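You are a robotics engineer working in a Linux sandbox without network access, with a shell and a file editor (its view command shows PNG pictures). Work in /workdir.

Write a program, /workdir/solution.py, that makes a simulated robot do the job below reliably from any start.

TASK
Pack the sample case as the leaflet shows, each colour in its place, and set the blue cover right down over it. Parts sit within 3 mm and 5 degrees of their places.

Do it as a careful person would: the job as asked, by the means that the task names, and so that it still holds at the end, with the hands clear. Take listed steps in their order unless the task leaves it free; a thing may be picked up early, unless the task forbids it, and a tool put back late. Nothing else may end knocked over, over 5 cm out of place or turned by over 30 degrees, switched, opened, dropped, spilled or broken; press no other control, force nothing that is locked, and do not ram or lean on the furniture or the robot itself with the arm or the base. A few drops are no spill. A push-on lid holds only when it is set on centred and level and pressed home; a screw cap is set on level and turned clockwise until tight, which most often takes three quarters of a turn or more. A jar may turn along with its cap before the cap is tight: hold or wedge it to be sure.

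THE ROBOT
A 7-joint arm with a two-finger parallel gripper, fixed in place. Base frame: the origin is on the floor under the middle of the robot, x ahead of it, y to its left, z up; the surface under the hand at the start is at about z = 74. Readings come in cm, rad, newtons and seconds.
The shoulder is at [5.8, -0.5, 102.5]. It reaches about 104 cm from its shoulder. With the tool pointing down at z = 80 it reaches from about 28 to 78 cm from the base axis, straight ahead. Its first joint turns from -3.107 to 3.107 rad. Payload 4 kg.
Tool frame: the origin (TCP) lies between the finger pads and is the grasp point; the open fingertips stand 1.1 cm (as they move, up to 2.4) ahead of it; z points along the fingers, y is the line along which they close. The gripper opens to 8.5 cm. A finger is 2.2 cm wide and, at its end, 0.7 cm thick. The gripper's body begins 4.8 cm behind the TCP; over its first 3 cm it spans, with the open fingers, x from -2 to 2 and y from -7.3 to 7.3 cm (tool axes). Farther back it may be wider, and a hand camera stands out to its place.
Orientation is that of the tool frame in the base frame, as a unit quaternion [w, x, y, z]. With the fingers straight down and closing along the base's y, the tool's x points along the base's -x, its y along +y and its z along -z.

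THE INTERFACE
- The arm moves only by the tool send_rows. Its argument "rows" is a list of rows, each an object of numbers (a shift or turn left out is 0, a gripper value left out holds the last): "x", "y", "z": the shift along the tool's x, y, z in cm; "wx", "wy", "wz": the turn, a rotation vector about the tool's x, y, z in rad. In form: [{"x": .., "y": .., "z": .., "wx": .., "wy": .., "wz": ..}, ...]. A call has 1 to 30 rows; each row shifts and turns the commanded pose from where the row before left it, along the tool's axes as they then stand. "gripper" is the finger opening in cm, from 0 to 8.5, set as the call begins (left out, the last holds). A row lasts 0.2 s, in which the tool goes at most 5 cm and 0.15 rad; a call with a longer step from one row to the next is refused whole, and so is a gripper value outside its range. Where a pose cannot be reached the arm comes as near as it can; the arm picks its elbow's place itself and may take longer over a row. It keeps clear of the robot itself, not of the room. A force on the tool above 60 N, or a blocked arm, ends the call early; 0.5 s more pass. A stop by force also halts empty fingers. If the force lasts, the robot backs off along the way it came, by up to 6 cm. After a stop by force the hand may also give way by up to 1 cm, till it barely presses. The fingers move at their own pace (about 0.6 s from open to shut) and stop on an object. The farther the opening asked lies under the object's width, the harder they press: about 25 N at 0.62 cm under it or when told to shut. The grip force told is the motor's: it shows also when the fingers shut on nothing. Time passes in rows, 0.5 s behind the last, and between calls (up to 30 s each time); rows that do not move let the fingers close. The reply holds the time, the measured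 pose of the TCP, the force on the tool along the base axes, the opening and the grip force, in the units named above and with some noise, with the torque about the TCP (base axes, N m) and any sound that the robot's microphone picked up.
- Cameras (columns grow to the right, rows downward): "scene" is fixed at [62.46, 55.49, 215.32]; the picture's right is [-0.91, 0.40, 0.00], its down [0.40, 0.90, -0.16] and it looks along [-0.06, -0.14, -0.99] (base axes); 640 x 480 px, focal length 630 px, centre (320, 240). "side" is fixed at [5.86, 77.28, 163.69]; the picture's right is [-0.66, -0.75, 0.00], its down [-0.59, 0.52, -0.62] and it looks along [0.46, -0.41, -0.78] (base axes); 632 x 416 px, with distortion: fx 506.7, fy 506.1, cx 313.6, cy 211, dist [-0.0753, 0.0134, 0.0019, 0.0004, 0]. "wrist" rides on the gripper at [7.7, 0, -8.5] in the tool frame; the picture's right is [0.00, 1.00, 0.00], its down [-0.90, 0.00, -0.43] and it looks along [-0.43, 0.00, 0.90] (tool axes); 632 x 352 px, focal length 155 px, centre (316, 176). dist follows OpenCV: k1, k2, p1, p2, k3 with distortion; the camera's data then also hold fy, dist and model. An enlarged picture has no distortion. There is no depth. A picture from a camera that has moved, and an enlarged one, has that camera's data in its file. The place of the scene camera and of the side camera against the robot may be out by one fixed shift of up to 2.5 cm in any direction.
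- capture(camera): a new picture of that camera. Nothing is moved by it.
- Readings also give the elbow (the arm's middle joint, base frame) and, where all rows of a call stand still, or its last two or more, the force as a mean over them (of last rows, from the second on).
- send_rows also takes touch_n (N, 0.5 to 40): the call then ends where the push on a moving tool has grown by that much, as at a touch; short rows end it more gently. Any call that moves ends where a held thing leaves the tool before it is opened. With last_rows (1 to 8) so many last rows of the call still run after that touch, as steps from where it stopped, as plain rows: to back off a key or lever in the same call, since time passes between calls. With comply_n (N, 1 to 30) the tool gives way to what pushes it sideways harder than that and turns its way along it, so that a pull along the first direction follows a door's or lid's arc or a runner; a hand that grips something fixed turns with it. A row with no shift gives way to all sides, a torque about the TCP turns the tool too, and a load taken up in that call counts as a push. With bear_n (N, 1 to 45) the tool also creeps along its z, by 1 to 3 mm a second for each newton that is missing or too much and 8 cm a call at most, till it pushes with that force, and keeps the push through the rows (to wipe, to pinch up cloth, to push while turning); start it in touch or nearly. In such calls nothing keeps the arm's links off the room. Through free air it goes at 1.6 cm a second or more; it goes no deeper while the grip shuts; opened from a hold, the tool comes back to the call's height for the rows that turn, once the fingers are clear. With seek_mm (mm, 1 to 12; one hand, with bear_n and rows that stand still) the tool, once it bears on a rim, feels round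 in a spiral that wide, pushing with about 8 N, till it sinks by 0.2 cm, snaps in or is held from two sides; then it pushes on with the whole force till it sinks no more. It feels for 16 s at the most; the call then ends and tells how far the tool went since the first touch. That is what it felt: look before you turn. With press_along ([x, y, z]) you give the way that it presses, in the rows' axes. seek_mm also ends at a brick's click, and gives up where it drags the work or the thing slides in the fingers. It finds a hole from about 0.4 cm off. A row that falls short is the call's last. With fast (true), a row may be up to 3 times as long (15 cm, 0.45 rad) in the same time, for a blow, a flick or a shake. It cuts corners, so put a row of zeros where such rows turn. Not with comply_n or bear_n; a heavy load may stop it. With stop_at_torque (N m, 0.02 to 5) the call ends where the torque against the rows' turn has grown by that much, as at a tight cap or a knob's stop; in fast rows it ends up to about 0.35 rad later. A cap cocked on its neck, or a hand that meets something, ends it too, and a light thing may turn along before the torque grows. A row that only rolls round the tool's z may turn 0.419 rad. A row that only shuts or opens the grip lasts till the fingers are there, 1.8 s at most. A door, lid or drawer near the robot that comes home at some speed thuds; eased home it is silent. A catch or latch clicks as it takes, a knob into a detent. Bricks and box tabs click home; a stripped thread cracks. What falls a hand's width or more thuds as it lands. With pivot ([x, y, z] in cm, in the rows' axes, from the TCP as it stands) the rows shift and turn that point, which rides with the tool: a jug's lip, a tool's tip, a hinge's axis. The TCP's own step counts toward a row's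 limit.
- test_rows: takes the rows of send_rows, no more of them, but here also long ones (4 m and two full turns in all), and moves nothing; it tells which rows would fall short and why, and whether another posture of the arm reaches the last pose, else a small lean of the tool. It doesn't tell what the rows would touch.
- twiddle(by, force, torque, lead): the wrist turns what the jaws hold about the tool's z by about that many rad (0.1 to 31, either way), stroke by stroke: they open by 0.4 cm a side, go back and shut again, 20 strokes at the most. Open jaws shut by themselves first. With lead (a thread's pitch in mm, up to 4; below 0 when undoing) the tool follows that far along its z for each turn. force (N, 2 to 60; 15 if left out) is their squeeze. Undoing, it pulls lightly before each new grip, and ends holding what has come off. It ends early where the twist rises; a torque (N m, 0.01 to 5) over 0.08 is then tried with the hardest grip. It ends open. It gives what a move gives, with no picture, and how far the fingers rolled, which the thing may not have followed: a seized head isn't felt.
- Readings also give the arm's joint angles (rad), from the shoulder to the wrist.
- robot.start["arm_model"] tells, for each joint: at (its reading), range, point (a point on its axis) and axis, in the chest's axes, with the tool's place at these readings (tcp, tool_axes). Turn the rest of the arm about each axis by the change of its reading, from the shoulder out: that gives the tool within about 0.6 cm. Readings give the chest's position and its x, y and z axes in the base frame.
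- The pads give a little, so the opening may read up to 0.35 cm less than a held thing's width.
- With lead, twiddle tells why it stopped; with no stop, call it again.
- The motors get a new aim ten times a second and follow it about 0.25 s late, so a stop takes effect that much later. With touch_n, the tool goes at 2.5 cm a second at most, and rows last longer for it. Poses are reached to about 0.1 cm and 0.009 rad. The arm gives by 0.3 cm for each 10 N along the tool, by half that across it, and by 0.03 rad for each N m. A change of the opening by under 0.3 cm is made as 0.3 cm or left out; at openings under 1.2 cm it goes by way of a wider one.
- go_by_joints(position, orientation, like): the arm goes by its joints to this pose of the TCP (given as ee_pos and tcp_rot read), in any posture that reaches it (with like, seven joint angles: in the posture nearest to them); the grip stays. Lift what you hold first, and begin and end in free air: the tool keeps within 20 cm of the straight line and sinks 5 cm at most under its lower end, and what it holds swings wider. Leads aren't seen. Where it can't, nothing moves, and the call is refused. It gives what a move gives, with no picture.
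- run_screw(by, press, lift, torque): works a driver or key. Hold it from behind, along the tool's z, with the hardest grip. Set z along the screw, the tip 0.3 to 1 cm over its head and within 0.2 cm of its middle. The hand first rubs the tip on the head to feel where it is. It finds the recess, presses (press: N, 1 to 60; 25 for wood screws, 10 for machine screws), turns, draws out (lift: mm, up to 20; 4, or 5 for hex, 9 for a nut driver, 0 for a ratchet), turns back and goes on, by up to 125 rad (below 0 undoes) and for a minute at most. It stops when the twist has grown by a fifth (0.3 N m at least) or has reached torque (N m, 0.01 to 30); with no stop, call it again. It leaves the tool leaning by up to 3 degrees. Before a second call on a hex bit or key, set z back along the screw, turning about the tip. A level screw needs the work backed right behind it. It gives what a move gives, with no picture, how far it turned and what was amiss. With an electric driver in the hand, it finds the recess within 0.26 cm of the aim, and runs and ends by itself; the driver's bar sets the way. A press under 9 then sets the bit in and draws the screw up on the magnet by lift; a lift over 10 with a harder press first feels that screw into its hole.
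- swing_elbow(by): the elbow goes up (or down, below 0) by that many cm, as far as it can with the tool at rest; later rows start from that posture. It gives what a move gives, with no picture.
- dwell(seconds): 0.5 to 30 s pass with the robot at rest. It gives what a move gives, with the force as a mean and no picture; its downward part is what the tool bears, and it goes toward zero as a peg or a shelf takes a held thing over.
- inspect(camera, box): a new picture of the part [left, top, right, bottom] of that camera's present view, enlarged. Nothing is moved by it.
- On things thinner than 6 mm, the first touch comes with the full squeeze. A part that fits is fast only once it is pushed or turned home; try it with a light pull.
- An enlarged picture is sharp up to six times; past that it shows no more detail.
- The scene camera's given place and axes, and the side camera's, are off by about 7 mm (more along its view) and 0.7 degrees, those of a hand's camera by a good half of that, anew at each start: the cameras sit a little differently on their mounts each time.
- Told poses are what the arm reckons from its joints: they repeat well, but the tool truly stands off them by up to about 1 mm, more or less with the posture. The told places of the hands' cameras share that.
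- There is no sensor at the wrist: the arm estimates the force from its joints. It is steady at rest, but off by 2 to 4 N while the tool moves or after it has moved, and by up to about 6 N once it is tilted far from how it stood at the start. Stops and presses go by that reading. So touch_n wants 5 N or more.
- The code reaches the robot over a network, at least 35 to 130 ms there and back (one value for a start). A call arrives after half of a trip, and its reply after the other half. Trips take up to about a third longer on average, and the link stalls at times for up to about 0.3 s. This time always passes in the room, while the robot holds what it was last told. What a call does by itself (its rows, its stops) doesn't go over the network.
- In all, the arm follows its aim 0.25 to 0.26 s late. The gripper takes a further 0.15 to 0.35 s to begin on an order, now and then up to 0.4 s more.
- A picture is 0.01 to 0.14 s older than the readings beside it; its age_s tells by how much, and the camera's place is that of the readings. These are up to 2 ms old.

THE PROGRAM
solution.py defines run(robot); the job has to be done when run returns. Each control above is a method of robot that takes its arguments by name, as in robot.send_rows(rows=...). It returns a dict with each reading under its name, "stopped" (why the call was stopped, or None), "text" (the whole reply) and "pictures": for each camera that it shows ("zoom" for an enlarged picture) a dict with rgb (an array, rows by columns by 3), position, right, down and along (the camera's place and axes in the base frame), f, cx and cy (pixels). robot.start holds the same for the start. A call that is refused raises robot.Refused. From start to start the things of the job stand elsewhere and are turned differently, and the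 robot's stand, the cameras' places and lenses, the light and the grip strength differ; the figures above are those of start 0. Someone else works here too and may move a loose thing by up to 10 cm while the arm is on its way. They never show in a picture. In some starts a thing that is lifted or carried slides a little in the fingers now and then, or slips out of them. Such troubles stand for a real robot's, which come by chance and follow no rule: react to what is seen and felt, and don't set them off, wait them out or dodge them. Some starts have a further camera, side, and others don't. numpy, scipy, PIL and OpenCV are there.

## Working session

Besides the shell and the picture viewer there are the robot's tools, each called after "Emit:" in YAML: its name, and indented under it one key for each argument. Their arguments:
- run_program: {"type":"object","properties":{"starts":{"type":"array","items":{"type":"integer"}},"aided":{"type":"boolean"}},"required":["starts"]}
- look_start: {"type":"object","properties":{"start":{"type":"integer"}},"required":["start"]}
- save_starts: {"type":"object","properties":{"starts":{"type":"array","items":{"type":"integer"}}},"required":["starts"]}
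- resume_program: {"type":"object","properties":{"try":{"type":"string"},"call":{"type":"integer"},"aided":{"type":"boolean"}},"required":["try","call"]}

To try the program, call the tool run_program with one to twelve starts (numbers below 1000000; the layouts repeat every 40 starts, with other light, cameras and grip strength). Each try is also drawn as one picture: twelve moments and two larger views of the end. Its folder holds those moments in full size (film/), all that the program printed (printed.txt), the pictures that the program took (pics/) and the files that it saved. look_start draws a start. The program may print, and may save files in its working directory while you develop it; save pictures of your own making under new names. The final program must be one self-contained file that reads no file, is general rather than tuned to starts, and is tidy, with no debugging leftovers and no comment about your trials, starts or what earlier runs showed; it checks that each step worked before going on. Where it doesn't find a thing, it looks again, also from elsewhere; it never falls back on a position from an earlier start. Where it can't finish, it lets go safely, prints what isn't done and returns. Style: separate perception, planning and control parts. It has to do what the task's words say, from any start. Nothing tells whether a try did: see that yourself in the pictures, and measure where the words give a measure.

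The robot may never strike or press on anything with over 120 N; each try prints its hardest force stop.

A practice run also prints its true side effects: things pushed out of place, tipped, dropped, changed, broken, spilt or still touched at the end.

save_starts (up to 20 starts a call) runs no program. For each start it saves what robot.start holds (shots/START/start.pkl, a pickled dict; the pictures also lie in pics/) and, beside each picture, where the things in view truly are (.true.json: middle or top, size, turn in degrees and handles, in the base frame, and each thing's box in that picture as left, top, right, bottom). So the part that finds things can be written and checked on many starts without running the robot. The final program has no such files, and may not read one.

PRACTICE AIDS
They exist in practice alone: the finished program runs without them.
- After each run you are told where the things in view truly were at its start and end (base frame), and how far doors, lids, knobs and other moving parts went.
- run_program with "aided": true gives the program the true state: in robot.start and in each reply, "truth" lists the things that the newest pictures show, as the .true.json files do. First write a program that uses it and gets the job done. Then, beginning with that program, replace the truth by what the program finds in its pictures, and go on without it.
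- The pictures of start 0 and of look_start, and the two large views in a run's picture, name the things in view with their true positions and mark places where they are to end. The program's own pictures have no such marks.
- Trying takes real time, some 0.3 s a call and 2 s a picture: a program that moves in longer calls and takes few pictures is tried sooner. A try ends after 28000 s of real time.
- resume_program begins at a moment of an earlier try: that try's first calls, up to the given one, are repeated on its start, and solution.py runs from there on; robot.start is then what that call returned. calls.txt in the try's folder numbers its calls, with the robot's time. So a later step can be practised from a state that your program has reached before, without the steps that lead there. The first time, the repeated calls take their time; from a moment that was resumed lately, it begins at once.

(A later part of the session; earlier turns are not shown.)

Emit:
run_program:
  starts: [27,34,37,39,12,13]
  aided: true

```text
start 27: the program ran to its end; ended at 907 s after 579 calls; force stops 0; side effects: none; picture: runs/020_start27/film.png
truly, at the start (base frame, cm): sample case middle [65.2, 30.7, 76.5], turned 80.0 degrees; blue silk bobbin middle [48.9, 50.8, 76.6], turned -83.0 degrees; yellow silk bobbin middle [47.0, 73.1, 76.6], turned -129.0 degrees; red silk bobbin middle [46.2, 33.8, 76.6], turned -35.0 degrees; green silk bobbin middle [38.9, 48.8, 76.6], turned -77.0 degrees; orange silk bobbin middle [51.2, 35.4, 76.6], turned 79.0 degrees; purple silk bobbin middle [41.6, 43.0, 76.6], turned -85.0 degrees; pink wool card middle [60.7, 8.5, 77.3], turned -90.0 degrees; teal wool card middle [51.7, 8.5, 77.3], turned -90.0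 degrees; cream wool card middle [65.2, 8.5, 77.3], turned -90.0 degrees; brown wool card middle [56.2, 8.5, 77.3], turned -90.0 degrees; green braid reel middle [53.9, -4.9, 75.0], turned 47.0 degrees; red braid reel middle [49.2, 23.1, 75.0], turned -95.0 degrees; case cover middle [72.5, 66.2, 78.6], turned 169.0 degrees
truly, at the end (base frame, cm): sample case middle [65.2, 30.8, 76.5], turned 80.0 degrees; blue silk bobbin middle [58.9, 22.3, 77.8], turned -111.0 degrees; yellow silk bobbin middle [59.5, 26.0, 77.8], turned 25.0 degrees; red silk bobbin middle [60.2, 29.8, 77.8], turned -20.0 degrees; green silk bobbin middle [60.8, 33.6, 77.8], turned -72.0 degrees; orange silk bobbin middle [61.6, 37.3, 77.8], turned 107.0 degrees; purple silk bobbin middle [62.3, 41.0, 77.8], turned -64.0 degrees; pink wool card middle [69.6, 21.8, 78.0], turned -100.0 degrees; teal wool card middle [67.3, 22.3, 78.0], turned -100.0 degrees; cream wool card middle [65.0, 22.7, 78.0], turned 80.0 degrees; brown wool card middle [62.6, 23.1, 78.0], turned -100.0 degrees; green braid reel middle [68.0, 30.4, 77.6], turned 52.0 degrees; red braid reel middle [69.3, 37.9, 77.6], turned -45.0 degrees; case cover middle [65.2, 30.8, 79.8], turned 80.0 degrees; leaflet middle [95.0, 29.3, 87.3], turned -79.0 degrees
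Setback: what the fingers held has slipped out.
Setback: what the fingers held has slipped out.
Setback: what the fingers held has slipped out.
The case is packed and covered.

start 34: the program ran to its end; ended at 1208 s after 777 calls; force stops 0; side effects: none; picture: runs/020_start34/film.png
truly, at the start (base frame, cm): sample case middle [56.6, 32.1, 76.5], turned -105.0 degrees; blue silk bobbin middle [41.1, 71.4, 76.6], turned -178.0 degrees; yellow silk bobbin middle [42.0, 39.5, 76.6], turned -93.0 degrees; red silk bobbin middle [72.0, 19.9, 76.6], turned 99.0 degrees; green silk bobbin middle [72.9, 43.4, 76.6], turned -41.0 degrees; orange silk bobbin middle [38.0, 47.3, 76.6], turned -95.0 degrees; purple silk bobbin middle [41.0, 31.2, 76.6], turned 62.0 degrees; pink wool card middle [60.7, 8.5, 77.3], turned -90.0 degrees; teal wool card middle [51.8, 8.5, 77.3], turned -90.0 degrees; cream wool card middle [65.2, 8.5, 77.3], turned -90.0 degrees; brown wool card middle [56.2, 8.5, 77.3], turned -90.0 degrees; green braid reel middle [47.8, -1.5, 75.0], turned -109.0 degrees; red braid reel middle [73.4, 11.3, 75.0], turned -124.0 degrees; case cover middle [61.4, 68.6, 78.6], turned 102.0 degrees
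truly, at the end (base frame, cm): sample case middle [56.6, 32.1, 76.5], turned -105.0 degrees; blue silk bobbin middle [63.6, 40.0, 77.8], turned 130.0 degrees; yellow silk bobbin middle [62.7, 36.4, 77.8], turned -82.0 degrees; red silk bobbin middle [101.1, 5.8, 75.3], turned 152.0 degrees; green silk bobbin middle [60.6, 29.1, 77.8], turned -110.0 degrees; orange silk bobbin middle [59.6, 25.4, 77.8], turned -87.0 degrees; purple silk bobbin middle [58.6, 21.7, 77.8], turned 129.0 degrees; pink wool card middle [52.9, 41.4, 78.0], turned -106.0 degrees; teal wool card middle [55.2, 40.8, 78.0], turned 74.0 degrees; cream wool card middle [57.5, 40.1, 78.0], turned -105.0 degrees; brown wool card middle [59.9, 39.5, 78.0], turned -105.0 degrees; green braid reel middle [53.9, 32.6, 77.6], turned -60.0 degrees; red braid reel middle [51.9, 25.3, 77.6], turned -103.0 degrees; case cover middle [56.7, 32.2, 79.8], turned 75.0 degrees
Setback: what the fingers held has slipped out.
Setback: the red bobbin was not found.
Setback: the red bobbin was not found.
Setback: the red bobbin was not found.
Setback: what the fingers held has slipped out.
Setback: what the fingers held has slipped out.
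Setback: what the fingers held has slipped out.
Setback: what the fingers held has slipped out.
Setback: what the fingers held has slipped out.
The case is packed and covered.

start 37: the program ran to its end; ended at 139 s after 106 calls; force stops 0; side effects: none; picture: runs/020_start37/film.png
truly, at the start (base frame, cm): sample case middle [68.6, 31.2, 76.5], turned -177.0 degrees; blue silk bobbin middle [49.7, 45.1, 76.6], turned 14.0 degrees; yellow silk bobbin middle [48.9, 65.6, 76.6], turned 106.0 degrees; red silk bobbin middle [49.6, 38.3, 76.6], turned 108.0 degrees; green silk bobbin middle [49.2, 33.3, 76.6], turned -3.0 degrees; orange silk bobbin middle [53.0, 60.2, 76.6], turned 147.0 degrees; purple silk bobbin middle [50.6, 27.4, 76.6], turned -119.0 degrees; pink wool card middle [70.7, 8.5, 77.3], turned -90.0 degrees; teal wool card middle [61.7, 8.5, 77.3], turned -90.0 degrees; cream wool card middle [75.2, 8.5, 77.3], turned -90.0 degrees; brown wool card middle [66.2, 8.5, 77.3], turned -90.0 degrees; green braid reel middle [66.8, -11.4, 75.0], turned -5.0 degrees; red braid reel middle [50.5, 15.5, 75.0], turned -164.0 degrees; case cover middle [74.2, 65.1, 78.6], turned 61.0 degrees
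truly, at the end (base frame, cm): sample case middle [68.6, 31.2, 76.5], turned -177.0 degrees; blue silk bobbin middle [49.7, 45.1, 76.6], turned 14.0 degrees; yellow silk bobbin middle [48.9, 65.6, 76.6], turned 106.0 degrees; red silk bobbin middle [49.6, 38.3, 76.6], turned 108.0 degrees; green silk bobbin middle [49.2, 33.3, 76.6], turned -3.0 degrees; orange silk bobbin middle [53.0, 60.2, 76.6], turned 147.0 degrees; purple silk bobbin middle [50.6, 27.4, 76.6], turned -119.0 degrees; pink wool card middle [70.7, 8.5, 77.3], turned -90.0 degrees; teal wool card middle [61.7, 8.5, 77.3], turned -90.0 degrees; cream wool card middle [75.2, 8.5, 77.3], turned -90.0 degrees; brown wool card middle [66.2, 8.5, 77.3], turned -90.0 degrees; green braid reel middle [66.8, -11.4, 75.0], turned -5.0 degrees; red braid reel middle [50.5, 15.5, 75.0], turned -164.0 degrees; case cover middle [74.2, 65.1, 78.6], turned 61.0 degrees
Setback: the case or the leaflet was not found.
Setback: the case or the leaflet was not found.
Setback: the case or the leaflet was not found.
Not in place: red bobbin, orange bobbin, yellow bobbin, green bobbin, blue bobbin, purple bobbin, teal card, brown card, pink card, cream card, red reel, green reel, cover.

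start 39: the program ran to its end; ended at 910 s after 583 calls; force stops 0; side effects: none; picture: runs/020_start39/film.png
truly, at the start (base frame, cm): sample case middle [69.3, 30.7, 76.5], turned 33.0 degrees; blue silk bobbin middle [54.1, 58.1, 76.6], turned -59.0 degrees; yellow silk bobbin middle [50.8, 34.5, 76.6], turned 11.0 degrees; red silk bobbin middle [45.5, 38.4, 76.6], turned -33.0 degrees; green silk bobbin middle [49.9, 68.3, 76.6], turned 65.0 degrees; orange silk bobbin middle [50.3, 27.0, 76.6], turned -77.0 degrees; purple silk bobbin middle [44.2, 51.2, 76.6], turned 104.0 degrees; pink wool card middle [65.7, 3.5, 77.3], turned -90.0 degrees; teal wool card middle [56.7, 3.5, 77.3], turned -90.0 degrees; cream wool card middle [70.2, 3.5, 77.3], turned -90.0 degrees; brown wool card middle [61.2, 3.5, 77.3], turned -90.0 degrees; green braid reel middle [49.7, 14.5, 75.0], turned 91.0 degrees; red braid reel middle [77.0, 12.1, 75.0], turned -171.0 degrees; case cover middle [71.8, 63.3, 78.6], turned 98.0 degrees
truly, at the end (base frame, cm): sample case middle [69.3, 30.7, 76.5], turned 33.0 degrees; blue silk bobbin middle [58.7, 29.4, 77.8], turned -102.0 degrees; yellow silk bobbin middle [61.9, 31.5, 77.8], turned 11.0 degrees; red silk bobbin middle [65.1, 33.6, 77.8], turned -42.0 degrees; green silk bobbin middle [68.2, 35.7, 77.8], turned 16.0 degrees; orange silk bobbin middle [71.5, 37.8, 77.8], turned 180.0 degrees; purple silk bobbin middle [74.6, 39.8, 77.8], turned 31.0 degrees; pink wool card middle [65.9, 21.3, 78.0], turned -147.0 degrees; teal wool card middle [64.6, 23.3, 78.0], turned -147.0 degrees; cream wool card middle [63.2, 25.3, 78.0], turned -147.0 degrees; brown wool card middle [61.9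, 27.3, 78.0], turned -147.0 degrees; green braid reel middle [71.0, 28.5, 77.6], turned 20.0 degrees; red braid reel middle [77.3, 32.6, 77.6], turned -110.0 degrees; case cover middle [69.3, 30.7, 79.8], turned 34.0 degrees; leaflet middle [98.1, 20.2, 87.3], turned -85.0 degrees
Setback: what the fingers held has slipped out.
Setback: what the fingers held has slipped out.
Setback: what the fingers held has slipped out.
Setback: the fingers missed the red reel.
Setback: the red reel has moved.
Setback: what the fingers held has slipped out.
Setback: what the fingers held has slipped out.
The case is packed and covered.

start 12: the program ran to its end; ended at 970 s after 588 calls; force stops 0; side effects: none; picture: runs/020_start12/film.png
truly, at the start (base frame, cm): sample case middle [53.2, 18.9, 76.5], turned -143.0 degrees; blue silk bobbin middle [28.2, 39.4, 76.6], turned -172.0 degrees; yellow silk bobbin middle [32.9, 50.9, 76.6], turned 100.0 degrees; red silk bobbin middle [37.3, 58.3, 76.6], turned 142.0 degrees; green silk bobbin middle [38.9, 50.9, 76.6], turned 90.0 degrees; orange silk bobbin middle [29.5, 29.0, 76.6], turned -38.0 degrees; purple silk bobbin middle [40.1, 46.5, 76.6], turned -5.0 degrees; pink wool card middle [50.7, -1.5, 77.3], turned -90.0 degrees; teal wool card middle [41.7, -1.5, 77.3], turned -90.0 degrees; cream wool card middle [55.2, -1.5, 77.3], turned -90.0 degrees; brown wool card middle [46.2, -1.5, 77.3], turned -90.0 degrees; green braid reel middle [33.3, 10.1, 75.0], turned 161.0 degrees; red braid reel middle [45.9, -26.4, 75.0], turned -108.0 degrees; case cover middle [57.8, 54.4, 78.6], turned 72.0 degrees
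truly, at the end (base frame, cm): sample case middle [53.2, 19.0, 76.5], turned -143.0 degrees; blue silk bobbin middle [63.6, 20.8, 77.8], turned 153.0 degrees; yellow silk bobbin middle [60.5, 18.6, 77.8], turned -147.0 degrees; red silk bobbin middle [57.5, 16.4, 77.8], turned 91.0 degrees; green silk bobbin middle [54.5, 14.1, 77.8], turned 45.0 degrees; orange silk bobbin middle [51.4, 11.9, 77.8], turned -61.0 degrees; purple silk bobbin middle [48.3, 9.6, 77.8], turned -28.0 degrees; pink wool card middle [62.9, -17.6, 76.5], turned -179.0 degrees; teal wool card middle [57.4, 26.6, 78.0], turned 37.0 degrees; cream wool card middle [58.8, 24.7, 78.0], turned 37.0 degrees; brown wool card middle [60.3, 22.8, 78.0], turned 37.0 degrees; green braid reel middle [51.4, 21.1, 77.6], turned -162.0 degrees; red braid reel middle [45.3, 16.6, 77.6], turned -83.0 degrees; case cover middle [53.3, 19.0, 79.8], turned 37.0 degrees
Setback: what the fingers held has slipped out.
Setback: what the fingers held has slipped out.
Setback: the pink card is not held as it should be.
Setback: the pink card could not be brought over its place.
Setback: the pink card cannot be grasped where it seems to be.
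Setback: the pink card cannot be grasped where it seems to be.
Setback: the pink card cannot be grasped where it seems to be.
Setback: what the fingers held has slipped out.
The case is packed and covered.

start 13: the program ran to its end; ended at 927 s after 607 calls; force stops 0; side effects: none; picture: runs/020_start13/film.png
truly, at the start (base frame, cm): sample case middle [53.0, 35.0, 76.5], turned -90.0 degrees; blue silk bobbin middle [64.8, 41.3, 76.6], turned -5.0 degrees; yellow silk bobbin middle [34.9, 69.6, 76.6], turned 15.0 degrees; red silk bobbin middle [40.5, 56.5, 76.6], turned 131.0 degrees; green silk bobbin middle [34.5, 54.0, 76.6], turned 115.0 degrees; orange silk bobbin middle [45.4, 78.1, 76.6], turned 154.0 degrees; purple silk bobbin middle [39.4, 27.0, 76.6], turned -179.0 degrees; pink wool card middle [55.7, 13.5, 77.3], turned -90.0 degrees; teal wool card middle [46.7, 13.5, 77.3], turned -90.0 degrees; cream wool card middle [60.2, 13.5, 77.3], turned -90.0 degrees; brown wool card middle [51.2, 13.5, 77.3], turned -90.0 degrees; green braid reel middle [70.6, 31.2, 75.0], turned 161.0 degrees; red braid reel middle [53.4, 2.9, 75.0], turned -98.0 degrees; case cover middle [67.2, 66.5, 78.6], turned -117.0 degrees
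truly, at the end (base frame, cm): sample case middle [53.1, 35.0, 76.5], turned -90.0 degrees; blue silk bobbin middle [57.8, 44.5, 77.8], turned 14.0 degrees; yellow silk bobbin middle [57.9, 40.7, 77.8], turned 14.0 degrees; red silk bobbin middle [57.8, 36.8, 77.8], turned 28.0 degrees; green silk bobbin middle [57.9, 33.1, 77.8], turned -162.0 degrees; orange silk bobbin middle [57.8, 29.3, 77.8], turned -176.0 degrees; purple silk bobbin middle [57.8, 25.5, 77.8], turned -117.0 degrees; pink wool card middle [47.2, 43.0, 78.0], turned -90.0 degrees; teal wool card middle [49.6, 43.0, 78.0], turned -90.0 degrees; cream wool card middle [51.9, 43.0, 78.0], turned -90.0 degrees; brown wool card middle [54.4, 43.0, 78.0], turned -90.0 degrees; green braid reel middle [50.3, 34.8, 77.6], turned -101.0 degrees; red braid reel middle [50.3, 27.3, 77.6], turned -141.0 degrees; case cover middle [53.2, 35.0, 79.8], turned -90.0 degrees
Setback: what the fingers held has slipped out.
Setback: what the fingers held has slipped out.
Setback: what the fingers held has slipped out.
Setback: what the fingers held has slipped out.
Setback: what the fingers held has slipped out.
Setback: what the fingers held has slipped out.
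Setback: what the fingers held has slipped out.
The case is packed and covered.
```

```bash
cd /workdir && ls && ls src dev runs | head -150 && wc -l src/*
```

```text
dev
pics
runs
shots
solution.py
src
start0
dev:
build.sh
collect1.py
core0.py
drop.py
e1.py
e2.py
e3.py
e4.py
ed.py
exp1.py
geo0.py
geo1.py
geo2.py
geo3.py
geo4.py
hist.py
kin_test.py
leaf.py
leaflets.pkl
lib.py
mock.py
mockall.sh
mont.py
moves.py
out
ov.py
ovz.py
p1.py
p10.py
p11.py
p12.py
p13.py
p14.py
p15.py
p16.py
p17.py
p2.py
p3.py
p4.py
p5.py
p6.py
p7.py
p8.py
p9.py
rep.py
show_log.py
stat.py
stat2.py
sum.py
t1.py
t10.py
t11.py
t12.py
t13.py
t14.py
t15.py
t16.py
t17.py
t18.py
t19.py
t2.py
t20.py
t21.py
t22.py
t23.py
t24.py
t25.py
t26.py
t27.py
t28.py
t29.py
t3.py
t30.py
t31.py
t32.py
t33.py
t34.py
t35.py
t4.py
t5.py
t6.py
t7.py
t8.py
t9.py
tile.py
tilts.py
tilts2.py
trace.py
util.py
x1.py

runs:
002_start1
004_start2
005_start2
006_start2
007_start2
008_start2
009_start1
009_start28
009_start31
010_start0
011_start0
012_start0
013_start0
014_start0
015_start0
015_start1
016_start0
016_start1
016_start2
017_start1
017_start2
017_start4
018_start3
018_start5
018_start6
018_start7
018_start8
018_start9
019_start10
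019_start11
019_start20
019_start25
019_start26
019_start27
020_start12
020_start13
020_start27
020_start34
020_start37
020_start39

src:
a_base.py
b_model.py
c_view.py
d_scene.py
e_plan.py
f_grasp.py
g_control.py
h_job.py
   266 src/a_base.py
   257 src/b_model.py
   264 src/c_view.py
   428 src/d_scene.py
   196 src/e_plan.py
   233 src/f_grasp.py
   140 src/g_control.py
   520 src/h_job.py
  2304 total
```

```bash
cd /workdir && cat src/a_base.py src/b_model.py
```

```text
"""Pack the sample case as its leaflet shows and set the cover down over it.

Lengths are in cm, angles in rad, poses are 4x4 matrices in the robot's base frame.
The frame of every thing lies in the middle of its underside, with z up.
"""
from dataclasses import dataclass, replace
from functools import cache
from itertools import cycle, islice, permutations, product

import cv2
import numpy as np
from scipy.optimize import least_squares
from scipy.spatial import ConvexHull
from scipy.spatial.transform import Rotation

# =============================================================================
# The things of the job
# =============================================================================

NOMINAL_TABLE = 74.0
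LOOKOUT = 34.0                                  # height over the table that clears the leaflet
SEATED, SUNK = 0.2, 0.8                         # heights over a seat's bottom: home, and well in

PLINTH = (25.3, 16.1, 1.2)
BLOCK = (24.4, 15.2, 1.4)
DECK = PLINTH[2] + BLOCK[2]                     # height of the case's upper face
HOLES = [(3.8 * i - 9.5, 4.7) for i in range(6)]
HOLE_RADIUS = 1.34
SLOTS = [(-8.0, 1.2 - 2.4 * i) for i in range(4)]
SLOT = (5.1, 0.69)
PEGS = [(0.2, -2.8), (7.8, -2.8)]
PEG = (0.8, 0.8, 2.4)

SIZES = {"bobbin": (2.6, 2.6, 5.2), "reel": (5.4, 5.4, 2.0), "card": (5.0, 0.7, 5.6),
         "cover": (25.18, 15.98, 6.98)}
LABELS = {"bobbin": (0.29, 0.37, 1.08), "reel": (0.42, 1.12, 2.29)}   # radii: bore, ring, label
# A flange's height, rounding and shade, and the radius of the winding between the two.
FLANGES = {"bobbin": (0.52, 0.2, "wood", 1.23), "reel": (0.2, 0.05, "white", 2.5)}
WOOL_ROUNDING, FOOT_ROUNDING = 0.19, 0.08
CARD_FOOT = (4.9, 0.5, 1.8)
HANDLE = (7.0, 1.8, 2.2)

RACK = (17.5, 8.0, 1.55)
RACK_SLOTS = [4.5 * i - 6.75 for i in range(4)]
RACK_FLOOR = 0.55

SHEET = (42.0, 29.7)
SHEET_SLOPE = np.radians(60.0)
SHEET_FOOT = 0.8
# Outlines of the leaflet's drawings, anticlockwise, from the sheet's middle.
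SHEET_DRAWINGS = [
    [(-10.77, 5.28), (-18.51, 6.36), (-19.66, 2.6), (-11.66, 1.3), (-10.61, 4.91)],
    [(-9.61, 1.71), (-1.58, 0.61), (-0.53, 4.26)], [(0.48, 1.96), (8.51, 0.86), (9.56, 4.53)],
    [(13.21, 3.39), (11.72, -0.11)], [(-11.65, -11.68), (-10.6, -8.34)],
    [(-0.54, -6.74), (-8.53, -5.57), (-9.63, -8.95), (-9.6, -10.63)],
    [(9.57, -5.96), (1.56, -4.81), (0.48, -8.11), (0.5, -10.14), (8.5, -11.3), (9.56, -7.9)],
    [(19.65, -5.79), (10.57, -5.79), (10.57, -11.5), (19.65, -11.5), (19.65, -5.79)]]
# Where the leaflet draws the part for each place, and the half size of the patch to be read.
SHEET_PARTS = {
    "bobbin": ([(-7.75, 6.37), (-6.55, 6.21), (-5.33, 6.02), (5.94, 6.11), (7.15, 5.95),
                (8.34, 5.76)], (0.25, 0.5)),
    "card": ([(15.35, 6.91), (14.9, 5.98), (14.4, 5.15), (14.1, 3.77)], (0.5, 0.15)),
    "reel": ([(-15.31, -8.29), (-12.89, -8.62)], (0.65, 0.4))}

PALETTE = {"bobbin": ("red", "orange", "yellow", "green", "blue", "purple"),
           "card": ("teal", "brown", "pink", "cream"), "reel": ("red", "green")}
# Hue in degrees, saturation and value; then how far each may be off (the value as a logarithm).
SHADES = {
    "red": (3, 0.72, 0.55, 11, 0.27, 1.3), "orange": (21, 0.78, 0.7, 9, 0.18, 1.2),
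    "yellow": (46, 0.78, 0.7, 10, 0.2, 1.2), "green": (122, 0.52, 0.42, 42, 0.3, 1.3),
    "blue": (226, 0.58, 0.42, 26, 0.42, 1.4), "purple": (282, 0.52, 0.45, 30, 0.3, 1.3),
    "teal": (184, 0.7, 0.42, 24, 0.38, 1.2), "pink": (338, 0.48, 0.6, 22, 0.25, 1.1),
    "brown": (17, 0.48, 0.25, 24, 0.26, 0.8), "cream": (42, 0.17, 0.7, 90, 0.16, 0.8),
    "wood": (34, 0.48, 0.75, 11, 0.2, 0.8), "dark": (20, 0.35, 0.15, 999, 9, 1.0),
    "white": (50, 0.04, 0.8, 999, 0.15, 0.6),
}


class Trouble(Exception):
    """A step could not be done as planned."""


# =============================================================================
# Geometry
# =============================================================================

UP = np.array([0.0, 0.0, 1.0])
FINGERS_DOWN = np.diag([-1.0, 1.0, -1.0])


def unit(v):
    return v / np.maximum(np.linalg.norm(v, axis=-1, keepdims=True), 1e-9)


def wrap(angle, period=2 * np.pi):
    return (angle + period / 2) % period - period / 2


def heading(azimuth):
    return np.array([np.cos(azimuth), np.sin(azimuth), 0.0])


def pose(position=(0, 0, 0), axes=np.eye(3)):
    result = np.eye(4)
    result[:3, :3], result[:3, 3] = axes, position
    return result


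def turn(rotation_vector):
    return cv2.Rodrigues(np.asarray(rotation_vector, float))[0]


def upright(position, yaw=0.0):
    return pose(position, turn(yaw * UP))


def inverse(frame):
    return np.linalg.inv(frame)


def place(frame, points):
    return np.asarray(points, float) @ frame[:3, :3].T + frame[:3, 3]


def raised(frame, by):
    return pose(frame[:3, 3] + by * UP, frame[:3, :3])


def nudged(frame, step):
    """The frame shifted and turned along its own axes by (x, y, z, wx, wy, wz)."""
    return frame @ pose(step[:3], turn(step[3:]))


def step_between(start, end):
    change = inverse(start) @ end
    return np.r_[change[:3, 3], Rotation.from_matrix(change[:3, :3]).as_rotvec()]


def yaw_of(frame):
    return np.arctan2(frame[1, 0], frame[0, 0])


def lean_of(frame):
    return np.arccos(np.clip(frame[2, 2], -1, 1))


def hand_axes(yaw, tilt, roll=0.0):
    """Tool axes with the fingers leaning by tilt toward the heading yaw.

    The camera sits on the side opposite to yaw, so a negative tilt puts it on top.
    """
    return turn(yaw * UP) @ turn((0, -tilt, 0)) @ turn((roll, 0, 0)) @ FINGERS_DOWN


def hand_angles(frame):
    yaw, pitch, roll = Rotation.from_matrix(frame[:3, :3] @ FINGERS_DOWN).as_euler("ZYX")
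    return yaw, -pitch, roll


@dataclass
class Solid:
    """A box, or a cylinder along z, about the origin of its frame."""
    frame: np.ndarray
    half: np.ndarray
    round: bool = False

    @classmethod
    def standing(cls, frame, size, at=(0, 0, 0), round=False):
        half = np.array(size) / 2
        return cls(frame @ pose(np.add(at, half * UP)), half, round)

    @classmethod
    def spanning(cls, x, y, z):
        low, high = np.sort(np.array([x, y, z], float)).T
        return cls(pose((low + high) / 2), (high - low) / 2)

    def moved(self, frame):
        return Solid(frame @ self.frame, self.half, self.round)

    def distance(self, points):
        local = np.abs((points - self.frame[:3, 3]) @ self.frame[:3, :3])
        if self.round:
            local = np.stack([np.hypot(local[..., 0], local[..., 1]), local[..., 2]], -1)
        over = local - (self.half[1:] if self.round else self.half)
        return np.linalg.norm(np.maximum(over, 0), axis=-1) + np.minimum(over.max(-1), 0)

    def may_hide(self, eye, points):
        """A quick test: whether the solid comes near the cone from eye round the points."""
        if not len(points):
            return False
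        sights, way = unit(points - eye), self.frame[:3, 3] - eye
        size = (np.linalg.norm(self.half) + 0.3) / np.linalg.norm(way)
        return size > 1 or (sights @ unit(way)).max() > np.sqrt(1 - size ** 2)

    def hides(self, eye, points, margin=0.0):
        """Which of the points lie behind this solid, grown by margin, as seen from eye."""
        back = inverse(self.frame)
        start, half = place(back, eye), self.half + margin
        way = place(back, points) - start
        way = np.where(np.abs(way) < 1e-9, 1e-9, way)
        ends = np.stack([(-half - start) / way, (half - start) / way])
        enter, leave = ends.min(0).max(-1), ends.max(0).min(-1)
        if self.round:
            a, b = (way[..., :2] ** 2).sum(-1), way[..., :2] @ start[:2]
            root = np.sqrt(np.maximum(b * b - a * (start[:2] @ start[:2] - half[0] ** 2), 0))
            enter, leave = np.maximum(enter, (-b - root) / a), np.minimum(leave, (root - b) / a)
        return (enter < leave) & (enter < 1) & (leave > 0)

    def skin(self, spacing):
        """Points spread over the surface."""
        ticks = [np.linspace(-h, h, int(np.ceil(2 * h / spacing)) + 1) for h in self.half]
        grid = np.array(list(product(*ticks)))
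        grid = grid[(np.abs(grid) > self.half - 1e-6).any(1)]
        if self.round:
            radius = np.maximum(np.hypot(grid[:, :1], grid[:, 1:2]), 1e-9)
            grid[:, :2] *= np.minimum(1, self.half[0] / radius)
        return place(self.frame, grid)


def skin_of(solids, spacing):
    return np.vstack([solid.skin(spacing) for solid in solids])


def corners_of(solids):
    return skin_of(solids, 100.0)


def clearance(points, obstacles):
    """The least distance between the points and any of the solids."""
    points = points.reshape(-1, 3)
    least = 10.0
    for solid in obstacles:
        near = np.abs(points - solid.frame[:3, 3]).max(1) < np.linalg.norm(solid.half) + least
        if near.any():
            least = min(least, solid.distance(points[near]).min())
    return least


def fingertip(opening):
    """How far the fingertips stand ahead of the TCP; they swing forward as they close."""
    return 1.1 + 0.93 * (np.sqrt(5.715 ** 2 - (opening / 2 - 0.49) ** 2) - 4.305)


def finger_solids(opening):
    tip, gap = fingertip(opening), opening / 2
    shapes = [((-1.1, 1.1), (0, 0.7), (tip - 3.75, tip)),
              ((-0.75, 0.75), (0.7, 1.3), (tip - 3.75, tip - 0.25))]
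    return [Solid.spanning(x, side * (gap + np.array(y)), z)
            for x, y, z in shapes for side in (-1, 1)]


def body_solids(opening):
    knuckle, gap = fingertip(opening) - 3.75, opening / 2
    links = [((-1.4, 1.4), (gap + 0.1, gap + 1.6), (knuckle - 1.2, knuckle)),
             ((-1.5, 1.5), (gap + 1.0, gap + 3.1), (knuckle - 2.5, knuckle - 0.5)),
             ((-2.0, 2.0), (0.4 * gap + 0.3, 5.0 + 0.55 * gap), (-10.0, knuckle - 1.7))]
    return ([Solid.spanning(x, side * np.array(y), z) for x, y, z in links for side in (-1, 1)]
            + [Solid.spanning((-2.0, 2.0), (-3.8, 3.8), (-9.0, -5.5)),
               Solid(pose((0, 0, -20.0)), np.array([4.0, 4.0, 11.5]), True),
               Solid.spanning((-5.4, -3.0), (-1.7, 1.7), (-13.0, -9.0))])


CAMERA_SOLIDS = [Solid.spanning((6.4, 10.0), (-1.6, 1.6), (-11.8, -8.2)),
                 Solid.spanning((3.5, 7.8), (-4.6, 4.6), (-18.5, -14.0))]


# =============================================================================
# Perception: how the things look
# =============================================================================
# An edge is a row of numbers: a point, the edge's direction, the side that counts as outside,
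# the radius it is rounded by, and the change of colour toward the outside (zero if unknown).

ANY = np.zeros(3)


def tone(shade):
    return np.sqrt(cv2.cvtColor(np.float32([[SHADES[shade][:3]]]), cv2.COLOR_HSV2RGB)[0, 0])


def change(inside, outside):
    return unit(tone(outside) - tone(inside))


def likeness(hsv, shade):
    """From 0 to 1: how well colours, given as hue, saturation and value, go by that name."""
    hue, saturation, value, *leeway = SHADES[shade]
    misses = (wrap(hsv[..., 0] - hue, 360), hsv[..., 1] - saturation,
              np.log((hsv[..., 2] + 0.01) / value))
    return 1 / (1 + sum(np.square(np.square(miss / limit)) for miss, limit in zip(misses, leeway)))


def edge_rows(points, along, side, rounding, contrast):
    columns = (points, along, side, [rounding], contrast)
    return np.hstack([np.broadcast_to(c, (len(points), np.shape(c)[-1])) for c in columns])


def spokes(count):
    angles = (np.arange(count) + 0.5) * 2 * np.pi / count
    return np.stack([np.cos(angles), np.sin(angles), 0 * angles], 1)


def ring(centre, radius, count, contrast=ANY, side=(1, 0), rounding=0.0):
    out = spokes(count)
    return edge_rows(np.add(centre, radius * out), np.cross(UP, out),
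                     unit(side[0] * out + side[1] * UP), rounding, contrast)


def stroke(start, end, side, spacing, contrast=ANY, rounding=0.0):
    way = np.subtract(end, start)
    count = max(3, round(np.linalg.norm(way) / spacing))
    points = start + np.outer(0.06 + 0.88 * (np.arange(count) + 0.5) / count, way)
    return edge_rows(points, unit(way), unit(np.array(side, float)), rounding, contrast)


def polygon(corners, spacing, contrast=ANY, closed=True):
    """Level edges through corners that run anticlockwise."""
    corners = np.array(corners, float)
    sides = list(zip(corners, np.roll(corners, -1, 0)))[:None if closed else -1]
    return np.vstack([stroke(a, b, np.cross(b - a, UP), spacing, contrast) for a, b in sides])


def rectangle(size, centre=(0, 0, 0)):
    signs = np.array([(-1, -1, 0), (1, -1, 0), (1, 1, 0), (-1, 1, 0)])
    return centre + signs * (size[0] / 2, size[1] / 2, 0)


def box_edges(size, base, spacing, rounding=0.0, underside=True):
    core, middle, axes = np.array(size) / 2 - rounding, (base + size[2] / 2) * UP, np.eye(3)
    edges = []
    for k, first, second in product(range(3), (-1, 1), (-1, 1)):
        side = first * axes[k - 1] + second * axes[k - 2]
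        if underside or side[2] >= 0:
            edges.append(stroke(middle + (side - axes[k]) * core, middle + (side + axes[k]) * core,
                                side, spacing, rounding=rounding))
    return np.vstack(edges)


def barrel_edges(radius, low, high, spacing):
    return np.vstack([stroke(low * UP, high * UP, side, spacing, rounding=radius)
                      for side in spokes(4)])


def lattice(xs, ys, zs):
    return np.array(list(product(xs, ys, zs)), float)


def patch(points, normals=UP):
    """Swatch points with the normals of the face they lie on; zero for points beside a thing."""
    return np.hstack([points, np.broadcast_to(normals, np.shape(points))])


def carried(frame, rows, vectors):
    """Rows that begin with a point and further vectors, moved by frame."""
    rows, width = rows.copy(), 3 + 3 * vectors
    rows[:, :width] = (rows[:, :width].reshape(-1, 3) @ frame[:3, :3].T).reshape(-1, width)
    rows[:, :3] += frame[:3, 3]
    return rows


@dataclass
class Shape:
    """Edges, solids, and points that show a shade (sign 1) or cannot show it (sign -1)."""
    edges: np.ndarray
    solids: list
    swatches: list

    def moved(self, frame):
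        return Shape(carried(frame, self.edges, 2), [solid.moved(frame) for solid in self.solids],
                     [(shade, sign, carried(frame, at, 1)) for shade, sign, at in self.swatches])

    def __add__(self, other):
        return Shape(np.vstack([self.edges, other.edges]), self.solids + other.solids,
                     self.swatches + other.swatches)


def spool_shape(kind, colour):
    """A bobbin or a reel: a wound barrel between two flanges that carry a round label."""
    size, (bore, hub, label) = SIZES[kind], LABELS[kind]
    radius, height = size[0] / 2, size[2]
    flange, rounding, ground, winding = FLANGES[kind]
    bulge = 2.6 * (radius - winding)
    edges = [barrel_edges(winding, flange, height - flange, 0.35)]
    swatch = [patch(radius * spokes(8) + z * height * UP, spokes(8)) for z in (0.35, 0.65)]
    for z, up in ((0.0, -1), (height, 1)):
        edges += [ring(z * UP, bore, 8, change("dark", ground)),
                  ring(z * UP, label, 20, change(colour, ground)),
                  ring((z - up * rounding) * UP, radius - rounding, 24, ANY, (1, up), rounding),
                  ring((z - up * (flange - 0.01)) * UP, radius - 0.01, 24,
                       change(ground, colour), (1, -up), 0.01),
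                  ring((z - up * (flange + bulge / 2)) * UP, winding - 0.87 * bulge, 32,
                       change(colour, ground), (1, up), bulge)]
        if hub > 2 * bore:
            edges.append(ring(z * UP, hub, 16, change(ground, colour)))
        swatch.append(patch((hub + label) / 2 * spokes(8) + z * UP, up * UP))
    around = patch(np.vstack([(radius + 0.6) * spokes(8) + z * UP for z in (0, height)]), ANY)
    return Shape(np.vstack(edges), [Solid.standing(np.eye(4), size, round=True)],
                 [(colour, 1, np.vstack(swatch)), (colour, -1, around)])


def card_shape(colour):
    width, thickness, height = SIZES["card"]
    foot = CARD_FOOT[2]
    wool = (width, thickness, height - foot)
    onto_foot = change(colour, "wood") if colour else ANY
    edges = [box_edges(wool, foot, 0.3, WOOL_ROUNDING), box_edges(CARD_FOOT, 0.0, 0.4, FOOT_ROUNDING)]
    edges[0][edges[0][:, 8] < 0, 10:] = onto_foot
    edges[1] = edges[1][edges[1][:, 2] < foot - 0.01]
    hem = polygon(rectangle((width - 0.1, thickness - 0.1), (foot + 0.04) * UP), 0.3, onto_foot)
    hem[:, 6:9] = -UP
    swatch = [patch(lattice((-1.8, -0.6, 0.6, 1.8), [0], [height]))]
    for side, heights in product((-1, 1), [(height - 2.8, height - 0.8)]):
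        swatch += [patch(lattice((-1.7, 0, 1.7), [side * thickness / 2], heights), (0, side, 0)),
                   patch(lattice([side * width / 2], [0], heights), (side, 0, 0))]
    swatches = [(colour, 1, np.vstack(swatch))] if colour else []
    if colour == "cream":       # as pale as the table, so it is told by its foot
        faces = [patch(lattice((-1.8, -0.6, 0.6, 1.8), [side * CARD_FOOT[1] / 2], [0.9]),
                       (0, side, 0)) for side in (-1, 1)]
        around = np.vstack([lattice((-3.2, 3.2), [0], (0.5, 0.9)), lattice((-1.5, 1.5), [0], [-0.8])])
        swatches += [("wood", 1, np.vstack(faces)), ("wood", -1, patch(around, ANY))]
    return Shape(np.vstack([*edges, hem]), [Solid.standing(np.eye(4), wool, foot * UP),
                                            Solid.standing(np.eye(4), CARD_FOOT)], swatches)


def surround(size, height):
    x, y = size[0] / 2, size[1] / 2
    return patch(np.vstack([lattice((-x - 1.2, x + 1.2), (-0.6 * y, 0.6 * y), [height]),
                            lattice((-0.7 * x, 0, 0.7 * x), (-y - 1.2, y + 1.2), [height])]), ANY)


def case_shape():
    into_light = change("dark", "wood")
    edges = [ring((x, y, DECK), HOLE_RADIUS, 20, into_light) for x, y in HOLES]
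    edges += [polygon(rectangle(SLOT, (x, y, DECK)), 0.7, into_light) for x, y in SLOTS]
    edges += [polygon(rectangle(BLOCK, DECK * UP), 0.8), box_edges(PLINTH, 0.0, 2.0)]
    solids = [Solid.standing(np.eye(4), PLINTH), Solid.standing(np.eye(4), BLOCK, PLINTH[2] * UP)]
    solids += [Solid.standing(np.eye(4), PEG, (x, y, DECK), True) for x, y in PEGS]
    return Shape(np.vstack(edges), solids,
                 [("wood", 1, patch(lattice((-11.4, -4, 4, 11.4), (-6.8, -2, 2.4, 6.8), [DECK]))),
                  ("dark", 1, patch([(x, y, DECK) for x, y in HOLES])),
                  ("wood", -1, surround(PLINTH, DECK))])


def rack_shape():
    card_top = RACK_FLOOR + SIZES["card"][2]
    return Shape(box_edges(RACK, 0.0, 0.6), [Solid.standing(np.eye(4), RACK)],
                 [("wood", 1, patch(lattice((-8, -4.5, -2, 2, 4.5, 8), (-3.3, 3.3), [RACK[2]]))),
                  ("wood", -1, patch(lattice(RACK_SLOTS, (-1.5, 1.5), [card_top]))),
                  ("wood", -1, surround(RACK, RACK[2]))])


def cover_shape():
    size = SIZES["cover"]
    top = size[2]
    return Shape(np.vstack([box_edges(size, 0.0, 0.6), box_edges(HANDLE, top, 0.6, 0.27, False)]),
                 [Solid.standing(np.eye(4), size), Solid.standing(np.eye(4), HANDLE, top * UP)],
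                 [("blue", 1, patch(lattice((-11.3, -6, 6, 11.3), (-6.8, -3, 3, 6.8), [top]))),
                  ("blue", -1, patch(lattice((-2.4, 0, 2.4), [0], [top + HANDLE[2]]))),
                  ("blue", -1, surround(size, top))])


SHEET_ON_EASEL = pose(SHEET_FOOT * UP, turn((SHEET_SLOPE, 0, 0))) @ pose((0, SHEET[1] / 2, 0))


def leaflet_shape():
    """The sheet on its easel. Its frame lies on the table, under the sheet's lower edge."""
    edges = [polygon([(x, y, 0) for x, y in corners], 0.6, change("dark", "white"), False)
             for corners in SHEET_DRAWINGS]
    sheet = Shape(np.vstack([*edges, polygon(rectangle(SHEET), 4.0)]),
                  [Solid.standing(np.eye(4), (*SHEET, 1.0), -UP)],
                  [("blue", 1, patch(lattice((-7.5, -2.5, 2.5, 7.5, 12, 18), (-7, -9.6), [0]))),
                   ("white", 1, patch(lattice((-6, 2, 8, 12, 18), (-3.7, -13.2), [0])))])
    return sheet.moved(SHEET_ON_EASEL)


@cache
def shape_of(kind, colour=""):
    if kind in LABELS:
        return spool_shape(kind, colour)
    if kind == "card":
        return card_shape(colour)
    return {"case": case_shape, "rack": rack_shape, "cover": cover_shape,
            "leaflet": leaflet_shape}[kind]()


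@dataclass(eq=False)
class Thing:
    kind: str
    colour: str = ""
    frame: np.ndarray = None            # where it was last known to be
    lost: bool = True
    seat: int = None                    # which place of its kind it has in the case
    packed: bool = False

    def __str__(self):
        return f"{self.colour} {self.kind}".strip()

    @property
    def shape(self):
        return shape_of(self.kind, self.colour)

    @property
    def shade(self):
        return self.shape.swatches[0][0]

    @property
    def middle(self):
        return SIZES[self.kind][2] / 2 * UP

    @property
    def grain(self):
        """The step in which it is searched for."""
        return 0.25 if self.colour else 0.6

    def solids(self):
        return [] if self.frame is None else [s.moved(self.frame) for s in self.shape.solids]

    def seat_in_case(self):
        if self.kind == "cover":
            return pose((0, 0, PLINTH[2]))
        spots = {"bobbin": HOLES, "card": SLOTS, "reel": PEGS}[self.kind]
        return pose((*spots[self.seat], DECK if self.kind == "reel" else PLINTH[2]))
```

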